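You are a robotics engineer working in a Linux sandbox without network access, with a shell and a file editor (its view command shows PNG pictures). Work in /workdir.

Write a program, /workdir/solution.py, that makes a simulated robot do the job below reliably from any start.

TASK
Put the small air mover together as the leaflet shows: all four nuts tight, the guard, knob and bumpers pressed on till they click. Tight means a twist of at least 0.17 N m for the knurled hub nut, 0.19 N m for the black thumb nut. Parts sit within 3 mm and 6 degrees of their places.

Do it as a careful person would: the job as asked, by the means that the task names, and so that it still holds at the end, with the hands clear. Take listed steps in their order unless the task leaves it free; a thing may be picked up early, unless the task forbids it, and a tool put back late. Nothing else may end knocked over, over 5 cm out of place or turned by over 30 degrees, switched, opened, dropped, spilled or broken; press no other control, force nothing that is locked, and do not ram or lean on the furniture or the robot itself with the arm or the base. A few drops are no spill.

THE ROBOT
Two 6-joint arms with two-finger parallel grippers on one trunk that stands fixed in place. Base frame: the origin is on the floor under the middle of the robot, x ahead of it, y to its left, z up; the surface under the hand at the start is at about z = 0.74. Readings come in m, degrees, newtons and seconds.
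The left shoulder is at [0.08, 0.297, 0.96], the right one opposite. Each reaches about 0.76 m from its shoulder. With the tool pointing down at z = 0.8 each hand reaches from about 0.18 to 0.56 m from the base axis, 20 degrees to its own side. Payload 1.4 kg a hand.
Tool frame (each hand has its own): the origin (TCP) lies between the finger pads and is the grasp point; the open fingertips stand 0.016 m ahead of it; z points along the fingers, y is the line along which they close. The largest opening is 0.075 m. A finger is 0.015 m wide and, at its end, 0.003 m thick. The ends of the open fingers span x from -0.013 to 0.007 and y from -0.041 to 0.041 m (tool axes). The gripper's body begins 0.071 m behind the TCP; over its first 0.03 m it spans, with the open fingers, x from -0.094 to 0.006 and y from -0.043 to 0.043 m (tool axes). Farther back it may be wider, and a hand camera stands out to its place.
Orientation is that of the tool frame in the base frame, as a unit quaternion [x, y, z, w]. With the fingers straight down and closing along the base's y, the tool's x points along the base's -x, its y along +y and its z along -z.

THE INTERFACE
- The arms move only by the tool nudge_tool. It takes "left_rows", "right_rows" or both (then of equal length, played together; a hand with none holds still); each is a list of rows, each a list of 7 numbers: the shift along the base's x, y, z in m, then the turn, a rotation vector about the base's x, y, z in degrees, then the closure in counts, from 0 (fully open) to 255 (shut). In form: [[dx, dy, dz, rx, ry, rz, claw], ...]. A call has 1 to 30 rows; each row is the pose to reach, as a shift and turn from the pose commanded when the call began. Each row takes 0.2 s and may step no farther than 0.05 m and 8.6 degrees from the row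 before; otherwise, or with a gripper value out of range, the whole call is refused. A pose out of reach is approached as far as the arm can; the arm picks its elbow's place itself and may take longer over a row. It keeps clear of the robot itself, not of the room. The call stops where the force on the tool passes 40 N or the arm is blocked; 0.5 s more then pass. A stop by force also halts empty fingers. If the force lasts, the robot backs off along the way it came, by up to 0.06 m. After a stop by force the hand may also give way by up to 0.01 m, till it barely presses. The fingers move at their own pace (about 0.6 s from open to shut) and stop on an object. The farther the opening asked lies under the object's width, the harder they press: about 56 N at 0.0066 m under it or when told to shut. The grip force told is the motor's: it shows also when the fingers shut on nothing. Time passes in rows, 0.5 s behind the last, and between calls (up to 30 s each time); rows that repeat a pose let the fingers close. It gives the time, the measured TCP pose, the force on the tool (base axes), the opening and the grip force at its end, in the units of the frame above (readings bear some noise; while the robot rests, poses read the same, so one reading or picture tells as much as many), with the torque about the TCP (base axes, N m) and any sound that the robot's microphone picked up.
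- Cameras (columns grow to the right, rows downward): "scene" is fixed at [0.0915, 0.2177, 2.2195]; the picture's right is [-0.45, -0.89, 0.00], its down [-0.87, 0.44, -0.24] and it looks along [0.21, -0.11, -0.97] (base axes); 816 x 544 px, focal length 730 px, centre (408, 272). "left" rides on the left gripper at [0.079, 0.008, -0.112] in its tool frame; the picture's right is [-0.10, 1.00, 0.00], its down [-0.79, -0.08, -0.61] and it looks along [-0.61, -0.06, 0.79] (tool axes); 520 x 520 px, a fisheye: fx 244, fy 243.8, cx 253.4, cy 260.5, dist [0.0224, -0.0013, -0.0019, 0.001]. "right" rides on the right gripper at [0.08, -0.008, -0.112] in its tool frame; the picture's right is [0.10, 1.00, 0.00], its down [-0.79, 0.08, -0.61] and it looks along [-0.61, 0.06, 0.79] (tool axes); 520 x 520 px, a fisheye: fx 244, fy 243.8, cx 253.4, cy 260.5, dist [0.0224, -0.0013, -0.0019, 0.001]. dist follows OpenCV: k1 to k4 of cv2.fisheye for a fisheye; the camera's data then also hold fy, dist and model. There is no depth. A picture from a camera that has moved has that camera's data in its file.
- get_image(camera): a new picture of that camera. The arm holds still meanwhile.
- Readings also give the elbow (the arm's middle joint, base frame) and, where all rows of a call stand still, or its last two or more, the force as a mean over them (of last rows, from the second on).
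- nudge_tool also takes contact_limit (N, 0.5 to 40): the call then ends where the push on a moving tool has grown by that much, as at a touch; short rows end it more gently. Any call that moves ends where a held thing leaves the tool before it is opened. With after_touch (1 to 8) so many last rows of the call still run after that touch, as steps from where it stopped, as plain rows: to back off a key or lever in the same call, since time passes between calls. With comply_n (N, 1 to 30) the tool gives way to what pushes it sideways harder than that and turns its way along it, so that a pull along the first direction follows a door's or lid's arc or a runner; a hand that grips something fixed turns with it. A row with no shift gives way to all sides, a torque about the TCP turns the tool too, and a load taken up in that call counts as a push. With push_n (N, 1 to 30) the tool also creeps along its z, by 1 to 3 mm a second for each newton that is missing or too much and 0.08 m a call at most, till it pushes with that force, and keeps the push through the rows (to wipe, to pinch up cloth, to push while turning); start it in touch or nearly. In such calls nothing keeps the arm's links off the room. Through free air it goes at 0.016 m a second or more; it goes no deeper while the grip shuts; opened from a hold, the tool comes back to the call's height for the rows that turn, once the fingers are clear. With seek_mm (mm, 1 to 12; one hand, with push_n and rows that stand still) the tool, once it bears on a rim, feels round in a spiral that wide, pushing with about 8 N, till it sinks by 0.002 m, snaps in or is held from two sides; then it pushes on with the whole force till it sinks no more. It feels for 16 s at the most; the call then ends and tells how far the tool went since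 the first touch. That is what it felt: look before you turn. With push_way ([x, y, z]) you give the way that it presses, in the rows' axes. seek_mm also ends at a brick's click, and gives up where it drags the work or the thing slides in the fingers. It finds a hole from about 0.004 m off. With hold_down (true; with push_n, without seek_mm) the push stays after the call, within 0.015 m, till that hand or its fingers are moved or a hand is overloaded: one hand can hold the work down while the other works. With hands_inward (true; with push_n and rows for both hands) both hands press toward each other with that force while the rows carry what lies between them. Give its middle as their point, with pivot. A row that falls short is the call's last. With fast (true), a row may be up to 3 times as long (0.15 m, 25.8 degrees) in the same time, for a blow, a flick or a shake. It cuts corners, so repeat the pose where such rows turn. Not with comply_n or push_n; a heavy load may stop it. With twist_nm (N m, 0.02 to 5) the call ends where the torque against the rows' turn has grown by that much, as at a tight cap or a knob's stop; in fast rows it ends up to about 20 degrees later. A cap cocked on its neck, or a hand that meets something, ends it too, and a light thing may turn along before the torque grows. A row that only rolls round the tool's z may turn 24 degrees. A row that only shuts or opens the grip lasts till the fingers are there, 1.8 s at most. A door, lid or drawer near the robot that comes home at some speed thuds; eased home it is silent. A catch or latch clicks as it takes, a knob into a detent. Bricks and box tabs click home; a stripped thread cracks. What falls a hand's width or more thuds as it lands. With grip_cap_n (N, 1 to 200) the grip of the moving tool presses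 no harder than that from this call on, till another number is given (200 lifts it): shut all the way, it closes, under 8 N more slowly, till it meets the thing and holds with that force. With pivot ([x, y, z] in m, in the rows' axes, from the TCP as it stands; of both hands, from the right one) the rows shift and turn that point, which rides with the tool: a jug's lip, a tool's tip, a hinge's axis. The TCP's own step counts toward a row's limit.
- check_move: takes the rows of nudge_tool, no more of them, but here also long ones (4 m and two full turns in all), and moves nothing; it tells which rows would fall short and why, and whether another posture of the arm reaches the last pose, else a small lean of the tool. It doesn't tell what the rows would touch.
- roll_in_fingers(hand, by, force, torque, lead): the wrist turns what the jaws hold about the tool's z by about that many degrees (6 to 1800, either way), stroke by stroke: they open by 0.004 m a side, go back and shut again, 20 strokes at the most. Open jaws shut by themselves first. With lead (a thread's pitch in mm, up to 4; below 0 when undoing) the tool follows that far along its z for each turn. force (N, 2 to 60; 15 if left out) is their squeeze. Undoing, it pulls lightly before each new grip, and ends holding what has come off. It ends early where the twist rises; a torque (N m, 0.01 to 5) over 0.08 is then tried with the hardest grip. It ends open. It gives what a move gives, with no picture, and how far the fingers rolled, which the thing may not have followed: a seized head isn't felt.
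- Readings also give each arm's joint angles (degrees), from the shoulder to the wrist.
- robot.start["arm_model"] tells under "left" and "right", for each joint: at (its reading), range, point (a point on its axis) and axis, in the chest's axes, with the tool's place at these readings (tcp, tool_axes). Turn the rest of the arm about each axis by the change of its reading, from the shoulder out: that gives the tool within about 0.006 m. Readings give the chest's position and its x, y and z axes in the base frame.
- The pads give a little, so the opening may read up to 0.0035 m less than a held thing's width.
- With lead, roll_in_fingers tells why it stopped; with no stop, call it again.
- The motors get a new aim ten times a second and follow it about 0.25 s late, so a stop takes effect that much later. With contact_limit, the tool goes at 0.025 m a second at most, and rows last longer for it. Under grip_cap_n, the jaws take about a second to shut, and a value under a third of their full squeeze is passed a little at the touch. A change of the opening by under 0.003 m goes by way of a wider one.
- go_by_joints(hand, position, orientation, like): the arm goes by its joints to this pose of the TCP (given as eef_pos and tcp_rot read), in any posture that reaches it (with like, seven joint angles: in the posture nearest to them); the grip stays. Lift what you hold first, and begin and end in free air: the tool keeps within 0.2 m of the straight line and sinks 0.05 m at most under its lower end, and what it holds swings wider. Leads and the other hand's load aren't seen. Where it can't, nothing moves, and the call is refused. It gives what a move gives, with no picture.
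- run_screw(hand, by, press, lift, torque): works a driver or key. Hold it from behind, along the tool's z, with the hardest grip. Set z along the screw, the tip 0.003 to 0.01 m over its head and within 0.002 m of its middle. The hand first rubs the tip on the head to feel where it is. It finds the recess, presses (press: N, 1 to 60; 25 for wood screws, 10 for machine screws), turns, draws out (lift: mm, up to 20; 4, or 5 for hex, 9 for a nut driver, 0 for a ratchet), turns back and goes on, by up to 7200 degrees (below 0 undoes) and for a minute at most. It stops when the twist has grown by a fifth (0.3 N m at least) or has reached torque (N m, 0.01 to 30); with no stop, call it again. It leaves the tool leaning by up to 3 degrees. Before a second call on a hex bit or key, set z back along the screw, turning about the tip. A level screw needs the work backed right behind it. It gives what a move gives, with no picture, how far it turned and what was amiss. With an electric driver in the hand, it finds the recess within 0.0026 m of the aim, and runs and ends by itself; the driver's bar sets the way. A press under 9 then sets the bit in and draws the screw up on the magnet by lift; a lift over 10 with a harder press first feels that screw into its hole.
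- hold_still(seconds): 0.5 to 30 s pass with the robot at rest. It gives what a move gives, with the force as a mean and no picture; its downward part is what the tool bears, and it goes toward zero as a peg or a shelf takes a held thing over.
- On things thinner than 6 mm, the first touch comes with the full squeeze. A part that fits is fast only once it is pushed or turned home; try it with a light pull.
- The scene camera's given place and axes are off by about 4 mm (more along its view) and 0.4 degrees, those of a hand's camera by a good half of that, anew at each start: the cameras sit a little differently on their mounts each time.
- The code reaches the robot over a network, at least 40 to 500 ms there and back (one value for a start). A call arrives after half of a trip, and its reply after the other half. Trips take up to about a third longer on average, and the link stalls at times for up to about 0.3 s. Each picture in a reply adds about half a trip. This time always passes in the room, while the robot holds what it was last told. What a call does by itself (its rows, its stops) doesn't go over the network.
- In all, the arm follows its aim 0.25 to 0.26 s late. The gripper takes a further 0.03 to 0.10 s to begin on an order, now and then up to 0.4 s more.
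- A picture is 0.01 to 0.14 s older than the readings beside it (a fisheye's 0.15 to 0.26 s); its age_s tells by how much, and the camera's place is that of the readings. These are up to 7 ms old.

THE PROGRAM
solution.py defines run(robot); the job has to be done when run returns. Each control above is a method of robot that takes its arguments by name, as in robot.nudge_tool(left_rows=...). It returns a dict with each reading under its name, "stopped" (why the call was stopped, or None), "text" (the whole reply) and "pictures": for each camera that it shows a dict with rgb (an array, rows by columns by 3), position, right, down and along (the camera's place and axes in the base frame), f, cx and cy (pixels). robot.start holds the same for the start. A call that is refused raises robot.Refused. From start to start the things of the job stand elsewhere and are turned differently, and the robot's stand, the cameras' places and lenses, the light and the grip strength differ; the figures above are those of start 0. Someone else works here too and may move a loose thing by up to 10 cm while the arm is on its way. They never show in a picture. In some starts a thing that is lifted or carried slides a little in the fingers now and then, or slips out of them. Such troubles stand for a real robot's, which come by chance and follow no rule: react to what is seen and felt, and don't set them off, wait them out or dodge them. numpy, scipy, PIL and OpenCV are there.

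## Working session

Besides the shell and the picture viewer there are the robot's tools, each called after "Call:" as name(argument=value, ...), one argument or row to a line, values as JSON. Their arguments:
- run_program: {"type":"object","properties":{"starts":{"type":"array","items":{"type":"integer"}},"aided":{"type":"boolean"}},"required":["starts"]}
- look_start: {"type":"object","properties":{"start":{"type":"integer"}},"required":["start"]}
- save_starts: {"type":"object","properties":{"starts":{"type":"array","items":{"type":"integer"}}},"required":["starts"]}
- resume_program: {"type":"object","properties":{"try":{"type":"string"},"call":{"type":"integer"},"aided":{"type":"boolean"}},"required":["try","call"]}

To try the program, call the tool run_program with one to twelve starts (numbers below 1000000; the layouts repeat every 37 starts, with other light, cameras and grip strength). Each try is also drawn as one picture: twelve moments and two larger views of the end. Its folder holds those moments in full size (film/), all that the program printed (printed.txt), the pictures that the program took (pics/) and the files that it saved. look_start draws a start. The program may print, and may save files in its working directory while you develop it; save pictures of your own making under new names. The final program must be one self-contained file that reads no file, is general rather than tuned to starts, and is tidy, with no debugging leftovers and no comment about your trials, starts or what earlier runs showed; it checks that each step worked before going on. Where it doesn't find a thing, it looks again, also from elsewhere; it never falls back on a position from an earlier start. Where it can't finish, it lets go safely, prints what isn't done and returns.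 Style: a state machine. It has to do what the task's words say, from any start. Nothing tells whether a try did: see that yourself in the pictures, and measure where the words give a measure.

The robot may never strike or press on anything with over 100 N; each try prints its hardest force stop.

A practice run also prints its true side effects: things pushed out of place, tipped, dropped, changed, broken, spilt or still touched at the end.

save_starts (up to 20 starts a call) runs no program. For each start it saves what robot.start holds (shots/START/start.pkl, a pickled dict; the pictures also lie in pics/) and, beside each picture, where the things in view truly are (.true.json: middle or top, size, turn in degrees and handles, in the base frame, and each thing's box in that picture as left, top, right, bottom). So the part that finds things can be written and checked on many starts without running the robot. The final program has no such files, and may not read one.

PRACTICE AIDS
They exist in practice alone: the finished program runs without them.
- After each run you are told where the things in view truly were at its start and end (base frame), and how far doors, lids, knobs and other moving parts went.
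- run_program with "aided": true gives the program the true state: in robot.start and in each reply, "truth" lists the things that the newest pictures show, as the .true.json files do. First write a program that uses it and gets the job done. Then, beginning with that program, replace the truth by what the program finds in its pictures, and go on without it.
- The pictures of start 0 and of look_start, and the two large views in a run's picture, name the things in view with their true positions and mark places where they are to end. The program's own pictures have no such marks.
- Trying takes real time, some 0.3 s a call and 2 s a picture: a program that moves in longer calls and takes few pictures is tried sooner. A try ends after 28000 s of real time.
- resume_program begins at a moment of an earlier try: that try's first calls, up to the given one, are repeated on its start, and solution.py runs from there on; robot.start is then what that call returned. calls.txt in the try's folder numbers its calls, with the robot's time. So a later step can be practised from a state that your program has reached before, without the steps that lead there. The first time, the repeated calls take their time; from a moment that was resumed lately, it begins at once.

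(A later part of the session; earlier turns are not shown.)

View /workdir/v/a.png

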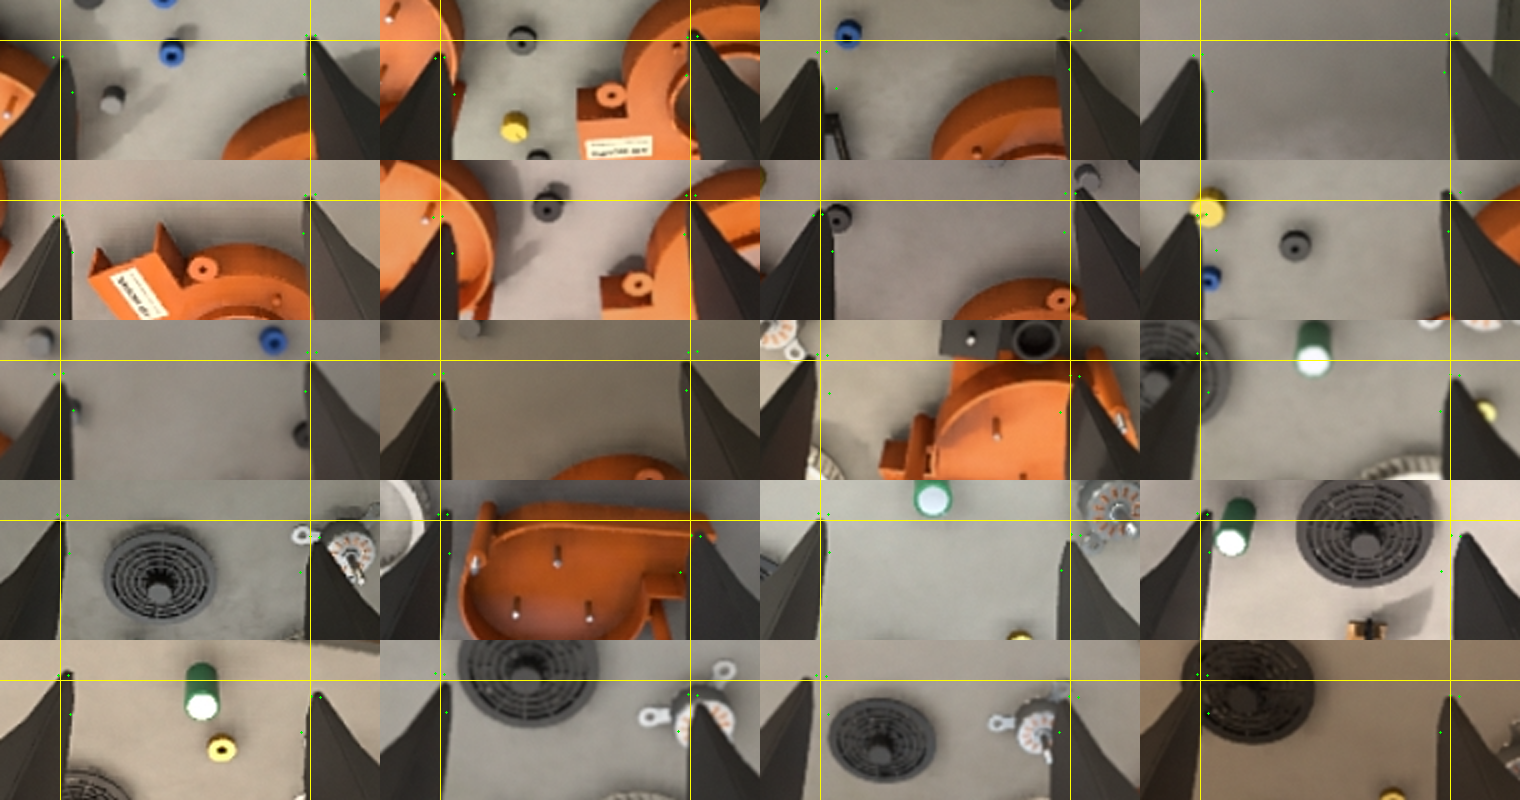

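```bash
cd /workdir; ls; ls dev; cat dev/lib.py
```

```text
dev
pics
runs
shots
solution.py
start0
v
__pycache__
ba.pkl
ba.py
k.pkl
kin0.py
lib.py
models.py
ortho.py
reach.py
sheet.py
t1.py
t2.py
t3.py
t4.py
t5.py
t6.py
t7.py
vis.py
import pickle, time, os, json
import numpy as np, cv2
from scipy.spatial.transform import Rotation as Rot
np.set_printoptions(precision=4,suppress=True,linewidth=160)
def rv(v): return cv2.Rodrigues(np.asarray(v,float))[0]
def logR(R): return Rot.from_matrix(R).as_rotvec()
def T_of(R,p):
    T=np.eye(4);T[:3,:3]=R;T[:3,3]=p;return T
def inv(T):
    return T_of(T[:3,:3].T,-T[:3,:3].T@T[:3,3])
DOWN=np.diag([-1.,1,-1])
def Rz(a): return rv([0,0,np.radians(a)])
def Ry(a): return rv([0,np.radians(a),0])
def Rx(a): return rv([np.radians(a),0,0])
def toolR(az,tilt=0):
    return Rz(az)@Ry(-tilt)@DOWN
Q0=np.array([0,0,90,90,90,0.])
LO=np.array([-148,-88,2,-88,2,-118.]);HI=np.array([173,118,175,88,178,118.])
def geom(h):
    s=1 if h=='left' else -1
    P=np.array([[.06,.3*s,.96],[.08,.3*s,.96],[.08,.3*s,1.224],[.325,.3*s,1.284],[.325,.3*s,1.21],[.325,.3*s,1.21]])
    A=np.array([[0,0,-s],[0,1,0],[0,1,0],[0,1,0],[s,0,0],[0,0,s]],float)
    return P,A,T_of(DOWN,[.281,.3*s,1.0437])
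G={h:geom(h) for h in('left','right')}
def fk(h,q,jac=False):
    P,A,M=G[h];R=np.eye(3);t=np.zeros(3);pts=[];ax=[]
    for i in range(6):
        pts.append(R@P[i]+t);ax.append(R@A[i])
        Ri=rv(A[i]*np.radians(q[i]-Q0[i]))
        t=R@(P[i]-Ri@P[i])+t;R=R@Ri
    T=T_of(R,t)@M
    if not jac: return T
    pts=np.array(pts);ax=np.array(ax)
    return T,np.vstack([np.cross(ax,T[:3,3]-pts).T,ax.T]),pts
def ik(h,T,q=None):
    s=1 if h=='left' else -1
    if q is None:
        az=np.degrees(np.arctan2(T[1,3]-.3*s,T[0,3]-.06))
        taz=np.degrees(np.arctan2(-T[0,1],T[1,1]))
        q=np.array([-s*az,40,70,70,90,s*((taz-az+180)%360-180)])
    q=np.array(q,float)
    for it in range(40):
        F,J,_=fk(h,q,True)
        e=np.r_[T[:3,3]-F[:3,3],0.2*logR(T[:3,:3]@F[:3,:3].T)]
        if np.linalg.norm(e)<1e-5: break
        J[3:]*=.2
        d=np.degrees(np.linalg.solve(J.T@J+1e-5*np.eye(6),J.T@e))
        q=np.clip(q+d*min(1,20/np.abs(d).max()),LO,HI)
    return q,np.linalg.norm(e)
def q6(r,h):
    q=r[h+'_joint angles'];return np.array(q[:2]+q[3:],float)
def pose(r,h): return T_of(Rot.from_quat(r[h+'_tcp_rot']).as_matrix(),r[h+'_eef_pos'])
class Dev:
    def __init__(s,robot):
        s.robot=robot;s.r=robot.start;s.log=[];s.n=0
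        s.cmd={h:pose(s.r,h) for h in G};s.claw={h:0 for h in G};s.t0=time.time()
    def call(s,name,**k):
        t=time.time()
        r=getattr(s.robot,name)(**k);s.n+=1
        if 'left_eef_pos' in r: s.r=r
        e={a:b for a,b in r.items() if a!='pictures'}
        s.log.append(dict(n=s.n,name=name,args=k,r=e,dt=time.time()-t,cmd={h:s.cmd[h].copy() for h in G},state={a:b for a,b in s.r.items() if a not in('pictures','truth','text')}))
        return r
    def save(s): pickle.dump(s.log,open('log.pkl','wb'))
    def rows(s,h,T,step=.04,turn=7,claw=None,hold=0):
        C=s.cmd[h];d=T[:3,3]-C[:3,3];w=np.degrees(logR(T[:3,:3]@C[:3,:3].T))
        n=max(1,int(np.ceil(np.linalg.norm(d)/step)),int(np.ceil(np.linalg.norm(w)/turn)))
        c=s.claw[h] if claw is None else claw
        return [[*map(float,d*min(1,(i+1)/n)),*map(float,w*min(1,(i+1)/n)),c] for i in range(n+hold)]
    def move(s,h,T,step=.04,turn=7,claw=None,hold=0,**k):
        rows=s.rows(h,T,step,turn,claw,hold)
        if claw is not None: s.claw[h]=claw
        s.cmd[h]=T.copy()
        return s.call('nudge_tool',**{h+'_rows':rows},**k)
    def pic(s,c):
        p=s.call('get_image',camera=c)['pictures'][c];s.log[-1]['pic']=p;return p
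    def show(s,h,tag=''):
        T=pose(s.r,h);C=s.cmd[h]
        print(s.n,tag,'t',s.r['clock'],'p',T[:3,3],'err mm',np.round((T[:3,3]-C[:3,3])*1e3,1),'deg',np.round(np.degrees(logR(T[:3,:3]@C[:3,:3].T)),1),'F',s.r[h+'_wrist_force'],'M',s.r[h+'_wrist_torque'],'gap',s.r[h+'_finger_gap'],s.r['stopped'] or '',f"{s.log[-1]['dt']:.1f}s")
def camT(c): 
    R=np.array([c['right'],c['down'],c['along']],float).T
    u,_,v=np.linalg.svd(R)
    return T_of(u@v,c['position'])
def proj(c,T,P):
    X=(np.asarray(P,float).reshape(-1,3)-T[:3,3])@T[:3,:3]
    if c.get('model')=='fisheye':
        r=np.hypot(X[:,0],X[:,1])+1e-12;th=np.arctan2(r,X[:,2]);k=c['dist'];t2=th*th
        d=th*(1+t2*(k[0]+t2*(k[1]+t2*(k[2]+t2*k[3]))))/r
        return np.c_[c['cx']+c['f']*X[:,0]*d,c['cy']+c['fy']*X[:,1]*d]
    return np.c_[c['cx']+c['f']*X[:,0]/X[:,2],c['cy']+c['f']*X[:,1]/X[:,2]]
def rays(c,uv):
    uv=np.asarray(uv,float).reshape(-1,2)
    x=(uv[:,0]-c['cx'])/c['f'];y=(uv[:,1]-c['cy'])/c.get('fy',c['f'])
    if c.get('model')=='fisheye':
        d=np.hypot(x,y)+1e-12;th=d.copy();k=c['dist']
        for _ in range(8):
            t2=th*th;th=d/(1+t2*(k[0]+t2*(k[1]+t2*(k[2]+t2*k[3]))))
        return np.c_[x/d*np.sin(th),y/d*np.sin(th),np.cos(th)]
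    v=np.c_[x,y,np.ones(len(x))];return v/np.linalg.norm(v,axis=1)[:,None]
def onplane(c,T,uv,z):
    d=rays(c,uv)@T[:3,:3].T
    return T[:3,3]+d*((z-T[2,3])/d[:,2])[:,None]
def loadpic(p):
    c=json.load(open(p[:-4]+'.json'));c['rgb']=cv2.imread(p)[:,:,::-1].copy();return c
```

```bash
cd /workdir; cat dev/vis.py; cat dev/models.py; python -c "
import pickle
b=pickle.load(open('dev/ba.pkl','rb'))
print(b.keys())
for k,v in b['g'].items(): print(k, round(float(v),5), end='; ')
"
```

```text
from lib import *
MM=1e-3
# colours relative to the table top: (top face, side face)
PAINT={'table':((1,1,1),(1,1,1)),
 'orange':((1.5,.8,.4),(1.0,.45,.16)),
 'black':((.45,.45,.47),(.22,.22,.23)),
 'steel':((1.25,1.25,1.25),(.75,.75,.75)),
 'white':((1.5,1.48,1.38),(.95,.92,.85)),
 'blue':((.35,.55,1.1),(.12,.25,.6)),
 'grey':((.88,.88,.9),(.5,.5,.52)),
 'yellow':((1.5,1.3,.45),(1.0,.8,.15)),
 'brass':((1.2,.9,.3),(.7,.5,.15)),
 'green':((.35,.9,.55),(.15,.55,.3)),
 'wood':((1.15,.85,.52),(.85,.58,.32)),
 'copper':((1.4,.9,.6),(1.4,.9,.6)),
 'label':((1.6,1.6,1.45),(1.6,1.6,1.45))}
NAMES=list(PAINT)
def tube(paint,x,y,r,z0,z1,bore=0,arc=(0,360),n=None): return ('tube',paint,x,y,r,z0,z1,bore,arc,n)
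def box(paint,x0,x1,y0,y1,z0,z1,turn=0): return ('box',paint,x0,x1,y0,y1,z0,z1,turn)
class Shape:
    def __init__(s,items,step=4.,like=None):
        tubes=[i for i in items if i[0]=='tube'];boxes=[i for i in items if i[0]=='box']
        s.t=np.array([[*i[2:8]] for i in tubes],float).reshape(-1,6)*MM
        s.arc=np.radians(np.array([i[8] for i in tubes],float).reshape(-1,2))
        s.b=np.array([i[2:8] for i in boxes],float).reshape(-1,6)*MM
        s.turn=np.radians([i[8] for i in boxes])
        s.shade=np.array([[*PAINT[i[1]],np.multiply(PAINT[i[1]][1],.4 if i[0]=='tube' and i[7]<20 else 1)] for i in tubes+boxes],float)
        s.counts=[];it=iter(like.counts) if like else None
        def spread(length,least):
            n=next(it) if like else max(least,int(length/(step*MM)))
            s.counts.append(n);return (np.arange(n)+.5)/n
        P,D,O,F=[],[],[],[]
        def add(p,d,o): P.append(p);D.append(np.broadcast_to(d,p.shape));O.append(np.full(len(p),o))
        for k,((x,y,r,z0,z1,bore),(a0,a1)) in enumerate(zip(s.t,s.arc)):
            for rr in([r,bore] if bore>0 else [r]):
                a=a0+(a1-a0)*spread(rr*(a1-a0),12)
                for z in(z0,z1):
                    add(np.c_[x+rr*np.cos(a),y+rr*np.sin(a),np.full(len(a),z)],np.c_[-np.sin(a),np.cos(a),0*a],k)
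            for f in spread(z1-z0,0):
                F+=[(k,z0+f*(z1-z0),1),(k,z0+f*(z1-z0),-1)]
        for k,((x0,x1,y0,y1,z0,z1),a) in enumerate(zip(s.b,s.turn),len(s.t)):
            R=rv([0,0,a]);c=np.array([[x0,y0,0],[x1,y0,0],[x1,y1,0],[x0,y1,0]])@R.T
            for p,q in zip(c,np.roll(c,1,0)):
                f=spread(np.linalg.norm(q-p),1)[:,None]
                for z in(z0,z1): add(p+f*(q-p)+[0,0,z],(q-p)/np.linalg.norm(q-p),k)
                f=spread(z1-z0,0)[:,None]
                add(p+(z0+f*(z1-z0))*[0,0,1],[0,0,1.],k)
        s.P,s.D,s.O=np.vstack(P),np.vstack(D),np.concatenate(O)
        s.F=np.array(F,float).reshape(-1,3)
        s.mid=(s.P.max(0)+s.P.min(0))/2;s.radius=np.linalg.norm(s.P-s.mid,axis=1).max()+.002
    def edges(s,eye):
        k=s.F[:,0].astype(int);t=s.t[k];d=eye[:2]-t[:,:2]
        a=np.arctan2(d[:,1],d[:,0])+s.F[:,2]*np.arccos(np.clip(t[:,2]/np.hypot(*d.T),0,1))
        p=np.c_[t[:,0]+t[:,2]*np.cos(a),t[:,1]+t[:,2]*np.sin(a),s.F[:,1]]
        return np.vstack([s.P,p]),np.vstack([s.D,np.tile([0,0,1.],(len(p),1))]),np.r_[s.O,k]
    def cast(s,o,d):
        """depth, item and face (0 top, 1 outside, 2 inside)"""
        n=len(d);hits=[]
        dx,dy,dz=[np.where(np.abs(v)<1e-9,1e-9,v)[:,None] for v in d.T]
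        x,y,r,z0,z1,bore=s.t.T;ox,oy=o[0]-x,o[1]-y
        part=s.arc[:,1]-s.arc[:,0]<6.28
        def in_arc(t):
            ok=np.ones(t.shape,bool)
            if part.any():
                tt=t[:,part];ok[:,part]=(np.arctan2(oy[part]+tt*dy,ox[part]+tt*dx)-s.arc[part,0])%(2*np.pi)<s.arc[part,1]-s.arc[part,0]
            return ok
        t=(z1-o[2])/dz;q=(ox+t*dx)**2+(oy+t*dy)**2
        top=np.where((t>0)&(q<r*r)&(q>=bore*bore)&in_arc(t),t,9.)
        A=dx*dx+dy*dy;B=ox*dx+oy*dy;walls=[]
        for rr,sign in((r,-1),(bore,1)):
            disc=B*B-A*(ox*ox+oy*oy-rr*rr);t=(-B+sign*np.sqrt(np.maximum(disc,0)))/A;z=o[2]+t*dz
            walls.append(np.where((disc>0)&(t>0)&(z>z0)&(z<z1)&in_arc(t),t,9.))
        c,sn=np.cos(s.turn),np.sin(s.turn)
        near,far=[],[]
        for j,(oo,dd) in enumerate(((c*o[0]+sn*o[1],c*dx+sn*dy),(c*o[1]-sn*o[0],c*dy-sn*dx),(o[2],dz))):
            a,b=(s.b[:,2*j]-oo)/dd,(s.b[:,2*j+1]-oo)/dd
            near.append(np.minimum(a,b));far.append(np.maximum(a,b))
        flank=np.maximum(near[0],near[1]);t=np.maximum(flank,near[2])
        t=np.where((t>0)&(t<np.minimum(np.minimum(far[0],far[1]),far[2])),t,9.)
        top=np.hstack([top,np.where(near[2]>=flank,t,9.)]);out=np.hstack([walls[0],t])
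        al=np.hstack([top,out,walls[1]]);j=al.argmin(1);m=top.shape[1]
        return al[np.arange(n),j],j%m,j//m
def cast(bodies,eye,d,table=.74):
    """bodies: list of (shape, pose)"""
    depth=np.where(d[:,2]<-1e-3,(table-eye[2])/np.minimum(d[:,2],-1e-3),8.)
    who=np.full(len(d),-1);col=np.ones((len(d),3));face=np.zeros(len(d),int)
    for k,(sh,T) in enumerate(bodies):
        o=(eye-T[:3,3])@T[:3,:3];dd=d@T[:3,:3];v=sh.mid-o
        i=np.flatnonzero(v@v-np.maximum(dd@v,0)**2<sh.radius**2)
        if not len(i): continue
        t,item,f=sh.cast(o,dd[i]);w=t<depth[i];i=i[w]
        depth[i]=t[w];who[i]=k;col[i]=sh.shade[item[w],f[w]]
    return depth,who,col
def render(c,T,bodies,k=1):
    h,w=c['rgb'].shape[:2]
    uv=(np.mgrid[0:h*k,0:w*k][::-1].reshape(2,-1).T+.5)/k-.5
    d=rays(c,uv)@T[:3,:3].T
    col=np.vstack([cast(bodies,T[:3,3],d[i:i+20000])[2] for i in range(0,len(d),20000)])
    return np.clip(col*150,0,255).astype(np.uint8).reshape(h*k,w*k,3)
def prep(c,free=None):
    im=c['rgb'].astype(np.float32);h,w=im.shape[:2]
    ok=np.ones((h,w),np.uint8)
    if c.get('model')=='fisheye':
        ok[:]=0;cv2.circle(ok,(260,260),282,1,-1)
        ok&=cv2.erode((cv2.blur(im.max(2),(3,3))>9).astype(np.uint8),np.ones((9,9),np.uint8))
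        if free is not None: ok&=free
    s=im[ok>0][::7];lum=s.mean(1);s=s[(lum>70)&(lum<235)]
    sat=(s.max(1)-s.min(1))/s.mean(1);g=np.median(s[sat<.36],0)
    for _ in range(3):
        ch=s/g;ch=ch/ch.mean(1)[:,None];g=np.median(s[np.abs(ch-1).max(1)<.06],0)
    c['im']=(im/g).astype(np.float32);c['ok']=ok;c['grey']=g
    return c
def look(im,uv):
    uv=uv.astype(np.float32)
    return cv2.remap(im,uv[...,0],uv[...,1],cv2.INTER_LINEAR,borderMode=cv2.BORDER_REPLICATE)
def visible_edges(c,T,bodies,k,off=1.0):
    sh,B=bodies[k];eye=T[:3,3]
    p,d,o=sh.edges((eye-B[:3,3])@B[:3,:3]);idx=np.arange(len(p))
    P=p@B[:3,:3].T+B[:3,3];uv=proj(c,T,P);h,w=c['ok'].shape
    i=(uv[:,0]>3)&(uv[:,0]<w-4)&(uv[:,1]>3)&(uv[:,1]<h-4)&((P-eye)@T[:3,2]>0)
    i[i]=c['ok'][uv[i,1].round().astype(int),uv[i,0].round().astype(int)]>0
    P,uv,idx=P[i],uv[i],idx[i]
    t=proj(c,T,P+1e-4*d[i]@B[:3,:3].T)-uv;L=np.hypot(*t.T)+1e-12;nrm=np.c_[-t[:,1],t[:,0]]/L[:,None]
    n=len(P)
    r=rays(c,np.vstack([uv+.15*nrm,uv-.15*nrm,uv+off*nrm,uv-off*nrm]))@T[:3,:3].T
    depth,who,col=cast(bodies,eye,r)
    depth=depth.reshape(4,n);col=col.reshape(4,n,3)
    dist=np.linalg.norm(P-eye,axis=1)
    seen=(depth[:2].min(0)>dist-.004)&(depth[:2].max(0)>dist-.0008)&(np.abs(col[0]-col[1]).max(1)>.05)
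    diff=col[2]-col[3]
    seen&=(np.abs(diff).max(1)>.15)&(np.abs(diff-(col[0]-col[1])).max(1)<.05)&(L*dist/1e-4/c['f']>.25)
    return idx[seen],P[seen],uv[seen],nrm[seen],diff[seen],o[idx[seen]]
def profiles(c,uv,nrm,diff,reach):
    s=np.arange(-reach,reach+.01,.5)
    lum=diff.mean(1,keepdims=True);u=diff-.8*lum;u/=np.linalg.norm(u,axis=1)[:,None]
    tan=np.c_[nrm[:,1],-nrm[:,0]]
    base=uv[:,None]+np.r_[s[0]-.5,s,s[-1]+.5][None,:,None]*nrm[:,None]
    v=sum(look(c['im'],base+e*tan[:,None]) for e in(-.8,0,.8))/3
    g=v[:,2:]-v[:,:-2]
    a=np.einsum('nsc,nc->ns',g,u)/np.einsum('nc,nc->n',diff,u)[:,None]
    a*=look(c['ok'],base[:,1:-1])
    return s,a
def peaks(s,a,least=.05):
    l,m,r=a[:,:-2],a[:,1:-1],a[:,2:]
    top=(m>=l)&(m>r)&(m>least)
    pos=s[1:-1]+.25*(l-r)/np.where(top,l-2*m+r,-1)*top
    return pos,np.where(top,np.minimum(m/.2,1),0)
def jac(c,T,P,nrm,about):
    """pixel motion along the normals for a shift and a turn (about a point) of the points"""
    uv=proj(c,T,P)
    g=np.stack([((proj(c,T,P+1e-5*e)-uv)*nrm).sum(1)/1e-5 for e in np.eye(3)],1)
    return np.hstack([g,np.cross(P-about,g)])
def moved(T,x,about):
    R=rv(x[3:]);return T_of(R@T[:3,:3],about+R@(T[:3,3]-about)+x[:3])
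def assign(pos,w,pred,sigma):
    e=pos-pred[:,None];p=w*np.exp(-.5*(e/sigma)**2);tot=p.sum(1)
    return (p*pos).sum(1)/(tot+1e-9),tot/(tot+.15)
def fit_cam(c,T0,bodies,use,sig=(.01,.05),plan=((16,(8,6,4,3)),(8,(3,2,1.5)),(4,(1.5,1,.8)),(3,(.8,.8,.8)))):
    T=T0.copy();W=np.diag(np.r_[[sig[0]**-2]*3,[sig[1]**-2]*3])
    for reach,sigmas in plan:
        E=[visible_edges(c,T,bodies,k) for k in use]
        idx,P,uv,nrm,diff,own=[np.concatenate(z) for z in zip(*E)]
        if len(P)<10: return T,0,0,0
        pos,w=peaks(*profiles(c,uv,nrm,diff,reach))
        J=-jac(c,T,P,nrm,T[:3,3]);x=np.zeros(6);x0=np.r_[T0[:3,3]-T[:3,3],logR(T0[:3,:3]@T[:3,:3].T)]
        for sg in sigmas:
            for _ in range(4):
                y,wt=assign(pos,w,J@x,sg);ww=wt/(sg*sg*4)
                x=np.linalg.solve(J.T@(J*ww[:,None])+W,J.T@(ww*y)+W@x0)
        T=moved(T,x,T[:3,3])
    return T,len(P),wt.mean(),np.sqrt((wt*(y-J@x)**2).sum()/wt.sum())
def overlay(c,T,bodies,use,k=2,crop=None):
    im=cv2.resize(c['rgb'][:,:,::-1],None,fx=k,fy=k,interpolation=cv2.INTER_CUBIC)
    for j in use:
        idx,P,uv,nrm,diff,own=visible_edges(c,T,bodies,j)
        if not len(P): continue
        y,wt=assign(*peaks(*profiles(c,uv,nrm,diff,3)),np.zeros(len(P)),.8)
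        for p,w in zip(uv,wt): cv2.circle(im,tuple(np.round(((p+.5)*k-.5)*8).astype(int)),7,(0,255,0) if w>.5 else (255,0,255),-1,cv2.LINE_AA,3)
    if crop is not None: im=im[crop[1]*k:crop[3]*k,crop[0]*k:crop[2]*k]
    return im
def open_mask(h):
    m=np.ones((520,520),np.uint8)
    L=[(189,215),(200,240),(192,312),(312,312),(303,240),(316,226),(415,325),(420,520),(78,520),(80,330)]
    L=np.array(L)
    if h=='left': L=np.array([(506-x,y) for x,y in L])
    cv2.fillPoly(m,[L.astype(np.int32)],0);return m
from vis import *
def pol(r,a): return r*np.cos(np.radians(a)),r*np.sin(np.radians(a))
GEO=dict(R=90,Ri=86.5,H=43,F=3,SX=135,SY=20,SYi=23.5,TY=90,TYi=86.5,ra0=122,ra1=125,rb0=131,rb1=134,rib=4,
 pinR=44,pinA=90,pinr=3,pinH=31,postR=100,pA0=-2,pA1=130,pA2=250,postr=8,postH=88,studr=3,studH=104,
 bx0=5,bx1=92,by0=-138,by1=-90,bH=12,kx0=50,kx1=90,ky0=-132,ky1=-92,kH=30,sx=68,sy=-112,sr=3,sH=42,cx=25,cy=-112,cr=17.5,cri=14,cH=30,px0=10,px1=75,
 UH=48,URo=55,URi=51,UT=62,earr=12.5,earb=4,earz0=45,earz1=48,pegR=73,gA0=70,gA1=186,gA2=315,pegr=3.5,pegH=57,lx0=66,lx1=128,ly0=44,ly1=70,
 iR=66,iRi=56,iH=28,iT=3,hubr=12,hubb=4.3,hubH=22,
 mr=24,mH=26,mS=63,msr=4,mer=9,meb=4,meH=3,mew=6,mcr=7.5,mcH=29,
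 gR=55,gRi=46,gH=8,gT=3,gkr=11,gkH=27,gS=50,
 )
def lower(g):
    globals().update(g)
    it=[tube('orange',0,0,R,0,H,Ri,(90,360+np.degrees(np.arcsin(SYi/R)))),tube('orange',0,0,R-1,0,F),
        box('orange',0,SX,SY+1,TY-1,0,F),box('orange',0,SX,TYi,TY,0,H),box('orange',np.sqrt(Ri**2-SYi**2),SX,SY,SYi,0,H),
        box('orange',px0,px1,by1-1,-40,0,F)]
    for x0,x1 in((ra0,ra1),(rb0,rb1)): it+=[box('orange',x0,x1,SYi-1,SYi+rib,0,H),box('orange',x0,x1,TYi-rib,TYi+1,0,H)]
    for a in(0,120,240): it+=[tube('orange',*pol(pinR,pinA+a),pinr,F,pinH-2),tube('steel',*pol(pinR,pinA+a),pinr,pinH-2,pinH)]
    for a in(pA0,pA1,pA2): it+=[tube('orange',*pol(postR,a),postr,0,postH),tube('steel',*pol(postR,a),studr,postH,studH)]
    it+=[box('black',bx0,bx1,by0,by1,0,bH),box('black',kx0,kx1,ky0,ky1,bH,kH),tube('black',sx,sy,sr,kH,sH-1),tube('steel',sx,sy,sr,sH-1,sH),tube('black',cx,cy,cr,bH,cH,cri)]
    return it
def upper(g):
    globals().update(g)
    it=[tube('orange',0,0,R,0,UH,Ri,(90,360+np.degrees(np.arcsin(SYi/R)))),tube('orange',0,0,R-1,UH-3,UH,URi+1),tube('orange',0,0,URo,UH-3,UT,URi),
        box('orange',55,SX,SY+1,TY-1,UH-3,UH),box('orange',0,56,60,TY-1,UH-3,UH),box('orange',0,SX,TYi,TY,0,UH),box('orange',np.sqrt(Ri**2-SYi**2),SX,SY,SYi,0,UH),
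        box('label',lx0,lx1,ly0,ly1,UH,UH+.2)]
    for a in(pA0,pA1,pA2): it+=[tube('orange',*pol(postR,a),earr,earz0,earz1,earb)]
    for a in(gA0,gA1,gA2): it+=[tube('orange',*pol(pegR,a),pegr,UH,pegH)]
    return it
def impeller(g):
    globals().update(g)
    return [tube('white',0,0,iR,0,iH,iRi),tube('white',0,0,iR-1,0,iT,hubb),tube('white',0,0,hubr,iT,hubH,hubb)]
def motor(g):
    globals().update(g)
    it=[tube('steel',0,0,mr,0,mH),tube('steel',0,0,mcr,mH,mcH),tube('steel',0,0,msr,mcH,mS)]
    for a in(0,120,240): it+=[tube('steel',*pol(pinR,90+a),mer,0,meH,meb),box('steel',20,pinR-meb-1,-mew,mew,0,meH,90+a)]
    return it
def guard(g):
    globals().update(g)
    return [tube('black',0,0,gR,gH-gT,gH),tube('black',0,0,gS,0,gH-gT),tube('black',0,0,gkr,gH,gkH)]
GEO.update(mo_r=10,mo_h=14,mo_b=4.5,nu_r=13,nu_h=15,nu_b=3,bu_r=10,bu_h=18,kn_r=14,kn_h=18,ca_r=13,ca_h=46,ca_t=10.5,hn_r=12,hn_h=14,hn_b=4,gr_w=29,gr_W=31.5,gr_t=2.5,gr_m=38,gr_H=83,st_w=22,st_t=7,st_T=13,st_H=25)
GEO.update(pegR=75,gA0=68,gA1=187,gA2=314,URo=56,URi=52,earr=13,bx0=3,bx1=94,kx0=50,kx1=93,ky0=-137,ky1=-94,by1=-94,sx=72,sy=-116,cx=25,cy=-116,px1=80,pA0=-2,postR=102,cr=18,cri=14)
def mount(g): globals().update(g);return [tube('blue',0,0,mo_r,0,mo_h,mo_b)]
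def nut(g): globals().update(g);return [tube('black',0,0,nu_r,0,nu_h,nu_b)]
def bumper(g): globals().update(g);return [tube('grey',0,0,bu_r,0,bu_h)]
def knob(g): globals().update(g);return [tube('yellow',0,0,kn_r,0,kn_h)]
def cap(g): globals().update(g);return [tube('green',0,0,ca_r,0,ca_h),tube('steel',0,0,ca_t,ca_h,ca_h+.1)]
def hubnut(g): globals().update(g);return [tube('brass',0,0,hn_r,0,hn_h,hn_b)]
def grille(g): globals().update(g);return [box('black',-gr_t,gr_t,-gr_w,gr_w,5,gr_H),box('black',-gr_t,gr_t,-gr_W,gr_W,5,gr_m),box('wood',-st_t,st_t,-st_w,st_w,0,st_H),box('wood',-st_T,st_T,-st_w,st_w,0,5)]
BUILD=dict(lower=lower,upper=upper,impeller=impeller,motor=motor,guard=guard,mount=mount,nut=nut,bumper=bumper,knob=knob,cap=cap,hubnut=hubnut,grille=grille)
OFFS={'lower':(22.5,-24),'upper':(22.5,-10),'motor':(0,11)}
def place(t,key):
    R=Rz(t['yaw']);o=np.r_[OFFS.get(key,(0,0)),0]*MM
    p=np.array(t['centre'])-R@o;p[2]=.74
    return T_of(R,p)
TN={'lower':'lower fan shell','upper':'upper fan shell','impeller':'white impeller','motor':'fan motor','guard':'inlet guard','mount':'rubber motor mount','nut':'black thumb nut','bumper':'rubber bumper','knob':'yellow speed knob','cap':'green capacitor','hubnut':'knurled hub nut','grille':'snout grille'}
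KEY={v:k for k,v in TN.items()}
dict_keys(['g', 'cams', 'scenes'])
R 89.96302; Ri 85.79399; H 42.29533; F 5.02275; SX 134.67055; SY 18.20819; SYi 21.89349; TY 90.15544; TYi 86.02997; ra0 118.86363; ra1 123.35273; rb0 129.0257; rb1 132.97881; rib 5.75718; pinR 42.02718; pinA 90.02459; pinr 2.98529; pinH 31.21196; postR 102.16889; pA0 -4.98672; pA1 130.10175; pA2 249.97083; postr 7.67554; postH 86.32351; studr 2.51743; studH 103.48156; bx0 2.68393; bx1 89.4953; by0 -137.20363; by1 -94.69561; bH 14.19745; kx0 48.4503; kx1 91.7111; ky0 -137.44534; ky1 -94.56306; kH 31.99148; sx 70.04201; sy -116.16136; sr 2.46498; sH 43.86916; cx 22.09293; cy -115.9666; cr 17.8312; cri 13.28559; cH 31.90631; px0 9.41233; px1 79.70299; UH 46.79327; URo 55.03367; URi 49.71948; UT 60.71821; earr 12.82502; earb 3.54669; earz0 43.7037; earz1 46.755; pegR 73.11967; gA0 70.2557; gA1 190.03909; gA2 309.83608; pegr 3.69009; pegH 55.33125; lx0 66.56061; lx1 128.98317; ly0 43.1704; ly1 69.80518; iR 66.47457; iRi 55.25081; iH 27.79506; iT 3.25113; hubr 12.86405; hubb 3.78735; hubH 22.72417; mr 24.63729; mH 22.29907; mS 62.68398; msr 3.7193; mer 9.29856; meb 3.98177; meH 2.02005; mew 6.88513; mcr 7.63377; mcH 26.95009; gR 54.69835; gRi 46.0; gH 9.74721; gT 9.76676; gkr 12.18184; gkH 26.999; gS 49.82753; mo_r 9.84751; mo_h 12.03338; mo_b 3.78259; nu_r 12.20619; nu_h 13.4541; nu_b 2.76828; bu_r 10.10946; bu_h 15.5699; kn_r 13.18174; kn_h 16.35239; ca_r 12.50315; ca_h 45.69115; ca_t 10.17281; hn_r 11.32016; hn_h 12.66635; hn_b 3.78478; gr_w 28.77299; gr_W 31.17167; gr_t 2.01795; gr_m 41.21407; gr_H 83.18299; st_w 21.88358; st_t 11.5353; st_T 17.83024; st_H 21.01394; 
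```

View /workdir/start0/pics/000_scene.png

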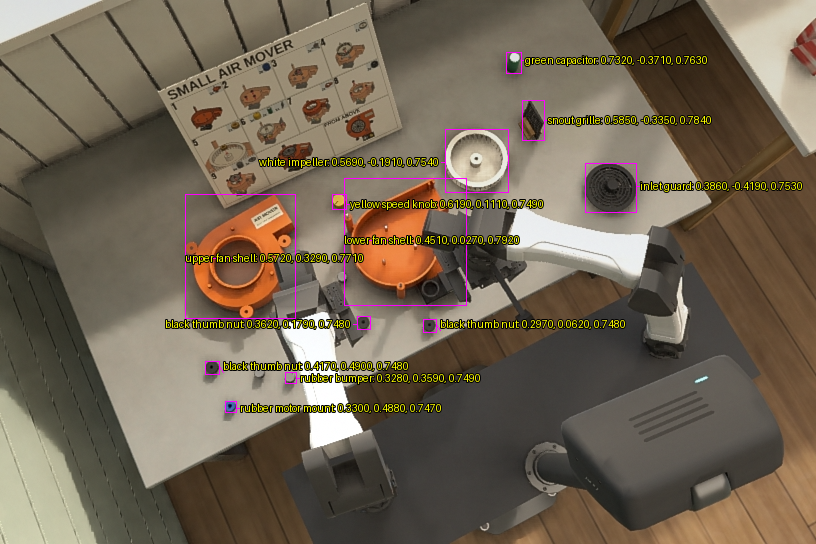

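Call:
look_start(
  start=1,
)

```text
clock: 0.0
left_eef_pos: [0.2942, 0.1541, 1.0]
left_tcp_rot: [0.003, 1.0, -0.002, -0.005]
left_wrist_force: [-1.3, 0.6, -0.1]
left_wrist_torque: [-0.02, 0.01, 0.02]
left_finger_gap: 0.0748
left_grip_force: 0.1
left_joint angles: [27.5, 9.7, 0.0, 89.6, 81.1, 89.5, 27.0]
left_elbow: [0.1156, 0.2694, 1.218]
right_eef_pos: [0.2765, -0.4323, 0.9657]
right_tcp_rot: [0.005, 1.0, -0.002, -0.006]
right_wrist_force: [0.9, -0.1, -0.2]
right_wrist_torque: [0.0, -0.02, 0.01]
right_finger_gap: 0.0751
right_grip_force: 0.0
right_joint angles: [-26.7, 4.9, 0.0, 102.8, 72.7, 90.5, -26.2]
right_elbow: [0.0961, -0.3197, 1.222]
chest position: [-0.0001, 0.0001, 0.96]
chest axes: [[1.0, 0.0, 0.0], [0.0, 1.0, 0.0], [0.0, 0.0, 1.0]]
pictures: runs/007_start1/pics/000_scene.png, runs/007_start1/pics/000_right.png, runs/007_start1/pics/000_left.png
```

```bash
cd /workdir; ls v | head -80; ls runs/004_start1/pics | wc -l; cat dev/sheet.py; cat dev/ortho.py; python -c "
import json
t=json.load(open('shots/1/pics/000_scene.true.json'))
print(type(t))
for x in (t if isinstance(t,list) else t['things']): print(x)
"
```

```text
a.png
b.png
leaf.png
m0.png
m12.png
m16.png
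m4.png
m8.png
100
import sys,cv2,numpy as np,glob
# sheet.py out cols scale crop(x0,y0,x1,y1|-) files...
out,cols,sc,crop=sys.argv[1],int(sys.argv[2]),float(sys.argv[3]),sys.argv[4]
ims=[]
for f in sys.argv[5:]:
    im=cv2.imread(f)
    if crop!='-':
        x0,y0,x1,y1=map(int,crop.split(','));im=im[y0:y1,x0:x1]
    im=cv2.resize(im,None,fx=sc,fy=sc,interpolation=cv2.INTER_CUBIC if sc>1 else cv2.INTER_AREA)
    cv2.putText(im,f.split('/')[-1][:-4],(3,14),0,.5,(0,255,255),1);ims.append(im)
h=max(i.shape[0] for i in ims);w=max(i.shape[1] for i in ims)
M=np.zeros((h*((len(ims)+cols-1)//cols),w*cols,3),np.uint8)
for k,i in enumerate(ims): M[k//cols*h:k//cols*h+i.shape[0],k%cols*w:k%cols*w+i.shape[1]]=i
cv2.imwrite(out,M)
import sys;sys.path.insert(0,'/workdir/dev')
from lib import *
def truth(s):
    th={}
    for c in ['scene','left','right']:
        for t in json.load(open(f'/workdir/shots/{s}/pics/000_{c}.true.json'))['things']:
            th[(t['name'],tuple(t['centre']))]=t
    return list(th.values())
def plane(c,T,o,ex,ey,xr,yr,k=4,grid=10):
    xs=np.arange(xr[0]*k,xr[1]*k)/k;ys=np.arange(yr[1]*k,yr[0]*k,-1)/k
    X,Y=np.meshgrid(xs,ys)
    P=np.array(o)+X[...,None]*np.array(ex)*1e-3+Y[...,None]*np.array(ey)*1e-3
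    uv=proj(c,T,P).reshape(*X.shape,2).astype(np.float32)
    im=cv2.remap(np.ascontiguousarray(c['rgb'][:,:,::-1]),uv[...,0],uv[...,1],cv2.INTER_CUBIC)
    for x in range(int(np.ceil(xr[0]/grid))*grid,xr[1],grid):
        for y in range(int(np.ceil(yr[0]/grid))*grid,yr[1],grid):
            cv2.circle(im,(int((x-xr[0])*k),int((yr[1]-y)*k)),1,(255,255,0),-1)
        if x%(2*grid)==0: cv2.putText(im,str(x),(int((x-xr[0])*k)-8,12),0,.4,(255,255,0),1)
    for y in range(int(np.ceil(yr[0]/grid))*grid,yr[1],grid):
        if y%(2*grid)==0: cv2.putText(im,str(y),(2,int((yr[1]-y)*k)+4),0,.4,(255,255,0),1)
    return im
def tile(ims,cols,out):
    h=max(i.shape[0] for i in ims);w=max(i.shape[1] for i in ims)
    M=np.zeros((h*((len(ims)+cols-1)//cols),w*cols,3),np.uint8)
    for k,i in enumerate(ims): M[k//cols*h:k//cols*h+i.shape[0],k%cols*w:k%cols*w+i.shape[1]]=i
    cv2.imwrite(out,M)
def side(s,name,xr,yr,k):
    c=loadpic(f'/workdir/shots/{s}/pics/000_scene.png');T=camT(c)
    t=[t for t in truth(s) if name in t['name']][0];o=np.array(t['centre']);o[2]=.74
    d=o-T[:3,3];d[2]=0;d/=np.linalg.norm(d)
    return plane(c,T,o,[d[1],-d[0],0],[0,0,1],xr,yr,k)
if __name__=='__main__':
    tile([side(s,'lower',(-135,135),(-45,125),3) for s in(9,2,16,19)],2,'v/a.png')
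    tile([side(s,n,(-55,55),(-20,95),3.6) for s in(9,2,19) for n in('fan motor','grille','guard','impeller')],4,'v/b.png')
<class 'dict'>
{'name': 'lower fan shell', 'centre': [0.385, -0.078, 0.792], 'size': [0.225, 0.228, 0.104], 'yaw': -89.0, 'tilt': 0, 'foot_top_z': [0.74, 0.844], 'box': [349, 210, 495, 370]}
{'name': 'rubber motor mount', 'centre': [0.308, 0.101, 0.747], 'size': [0.02, 0.02, 0.014], 'yaw': -76.0, 'tilt': 0, 'foot_top_z': [0.74, 0.754], 'box': [295, 320, 308, 333]}
{'name': 'rubber motor mount', 'centre': [0.271, 0.29, 0.747], 'size': [0.02, 0.02, 0.014], 'yaw': -141.0, 'tilt': 0, 'foot_top_z': [0.74, 0.754], 'box': [175, 325, 185, 338]}
{'name': 'rubber motor mount', 'centre': [0.353, 0.097, 0.747], 'size': [0.02, 0.02, 0.014], 'yaw': -170.0, 'tilt': 0, 'foot_top_z': [0.74, 0.754], 'box': [302, 293, 316, 306]}
{'name': 'fan motor', 'centre': [0.307, -0.321, 0.771], 'size': [0.093, 0.083, 0.063], 'yaw': -140.0, 'tilt': 0, 'foot_top_z': [0.74, 0.803], 'box': [525, 348, 583, 401]}
{'name': 'white impeller', 'centre': [0.521, -0.322, 0.754], 'size': [0.132, 0.132, 0.028], 'yaw': -103.0, 'tilt': 0, 'foot_top_z': [0.74, 0.768], 'box': [533, 196, 616, 277]}
{'name': 'green capacitor', 'centre': [0.352, -0.43, 0.763], 'size': [0.026, 0.026, 0.046], 'yaw': 79.0, 'tilt': 0, 'foot_top_z': [0.74, 0.786], 'box': [622, 334, 643, 355]}
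{'name': 'snout grille', 'centre': [0.535, -0.435, 0.784], 'size': [0.005, 0.063, 0.078], 'yaw': -90.0, 'tilt': 0, 'foot_top_z': [0.745, 0.823], 'box': [639, 207, 659, 257]}
{'name': 'upper fan shell', 'centre': [0.476, 0.237, 0.771], 'size': [0.225, 0.2, 0.062], 'yaw': -90.0, 'tilt': 0, 'foot_top_z': [0.74, 0.802], 'box': [174, 146, 316, 223]}
{'name': 'knurled hub nut', 'centre': [0.403, -0.288, 0.747], 'size': [0.024, 0.024, 0.014], 'yaw': -176.0, 'tilt': 0, 'foot_top_z': [0.74, 0.754], 'box': [539, 295, 554, 311]}
{'name': 'inlet guard', 'centre': [0.392, -0.547, 0.753], 'size': [0.11, 0.11, 0.027], 'yaw': -70.0, 'tilt': 0, 'foot_top_z': [0.74, 0.767]}
{'name': 'yellow speed knob', 'centre': [0.541, 0.059, 0.749], 'size': [0.028, 0.028, 0.018], 'yaw': -60.0, 'tilt': 0, 'foot_top_z': [0.74, 0.758], 'box': [342, 186, 359, 205]}
{'name': 'black thumb nut', 'centre': [0.3, 0.181, 0.748], 'size': [0.026, 0.026, 0.015], 'yaw': -179.0, 'tilt': 0, 'foot_top_z': [0.74, 0.755], 'box': [243, 316, 260, 332]}
{'name': 'black thumb nut', 'centre': [0.593, 0.074, 0.748], 'size': [0.026, 0.026, 0.015], 'yaw': 66.0, 'tilt': 0, 'foot_top_z': [0.74, 0.755], 'box': [339, 158, 354, 174]}
{'name': 'black thumb nut', 'centre': [0.437, 0.084, 0.748], 'size': [0.026, 0.026, 0.015], 'yaw': -37.0, 'tilt': 0, 'foot_top_z': [0.74, 0.755], 'box': [317, 243, 333, 260]}
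{'name': 'rubber bumper', 'centre': [0.243, 0.154, 0.749], 'size': [0.02, 0.02, 0.018], 'yaw': -41.0, 'tilt': 0, 'foot_top_z': [0.74, 0.758], 'box': [255, 354, 269, 368]}
```

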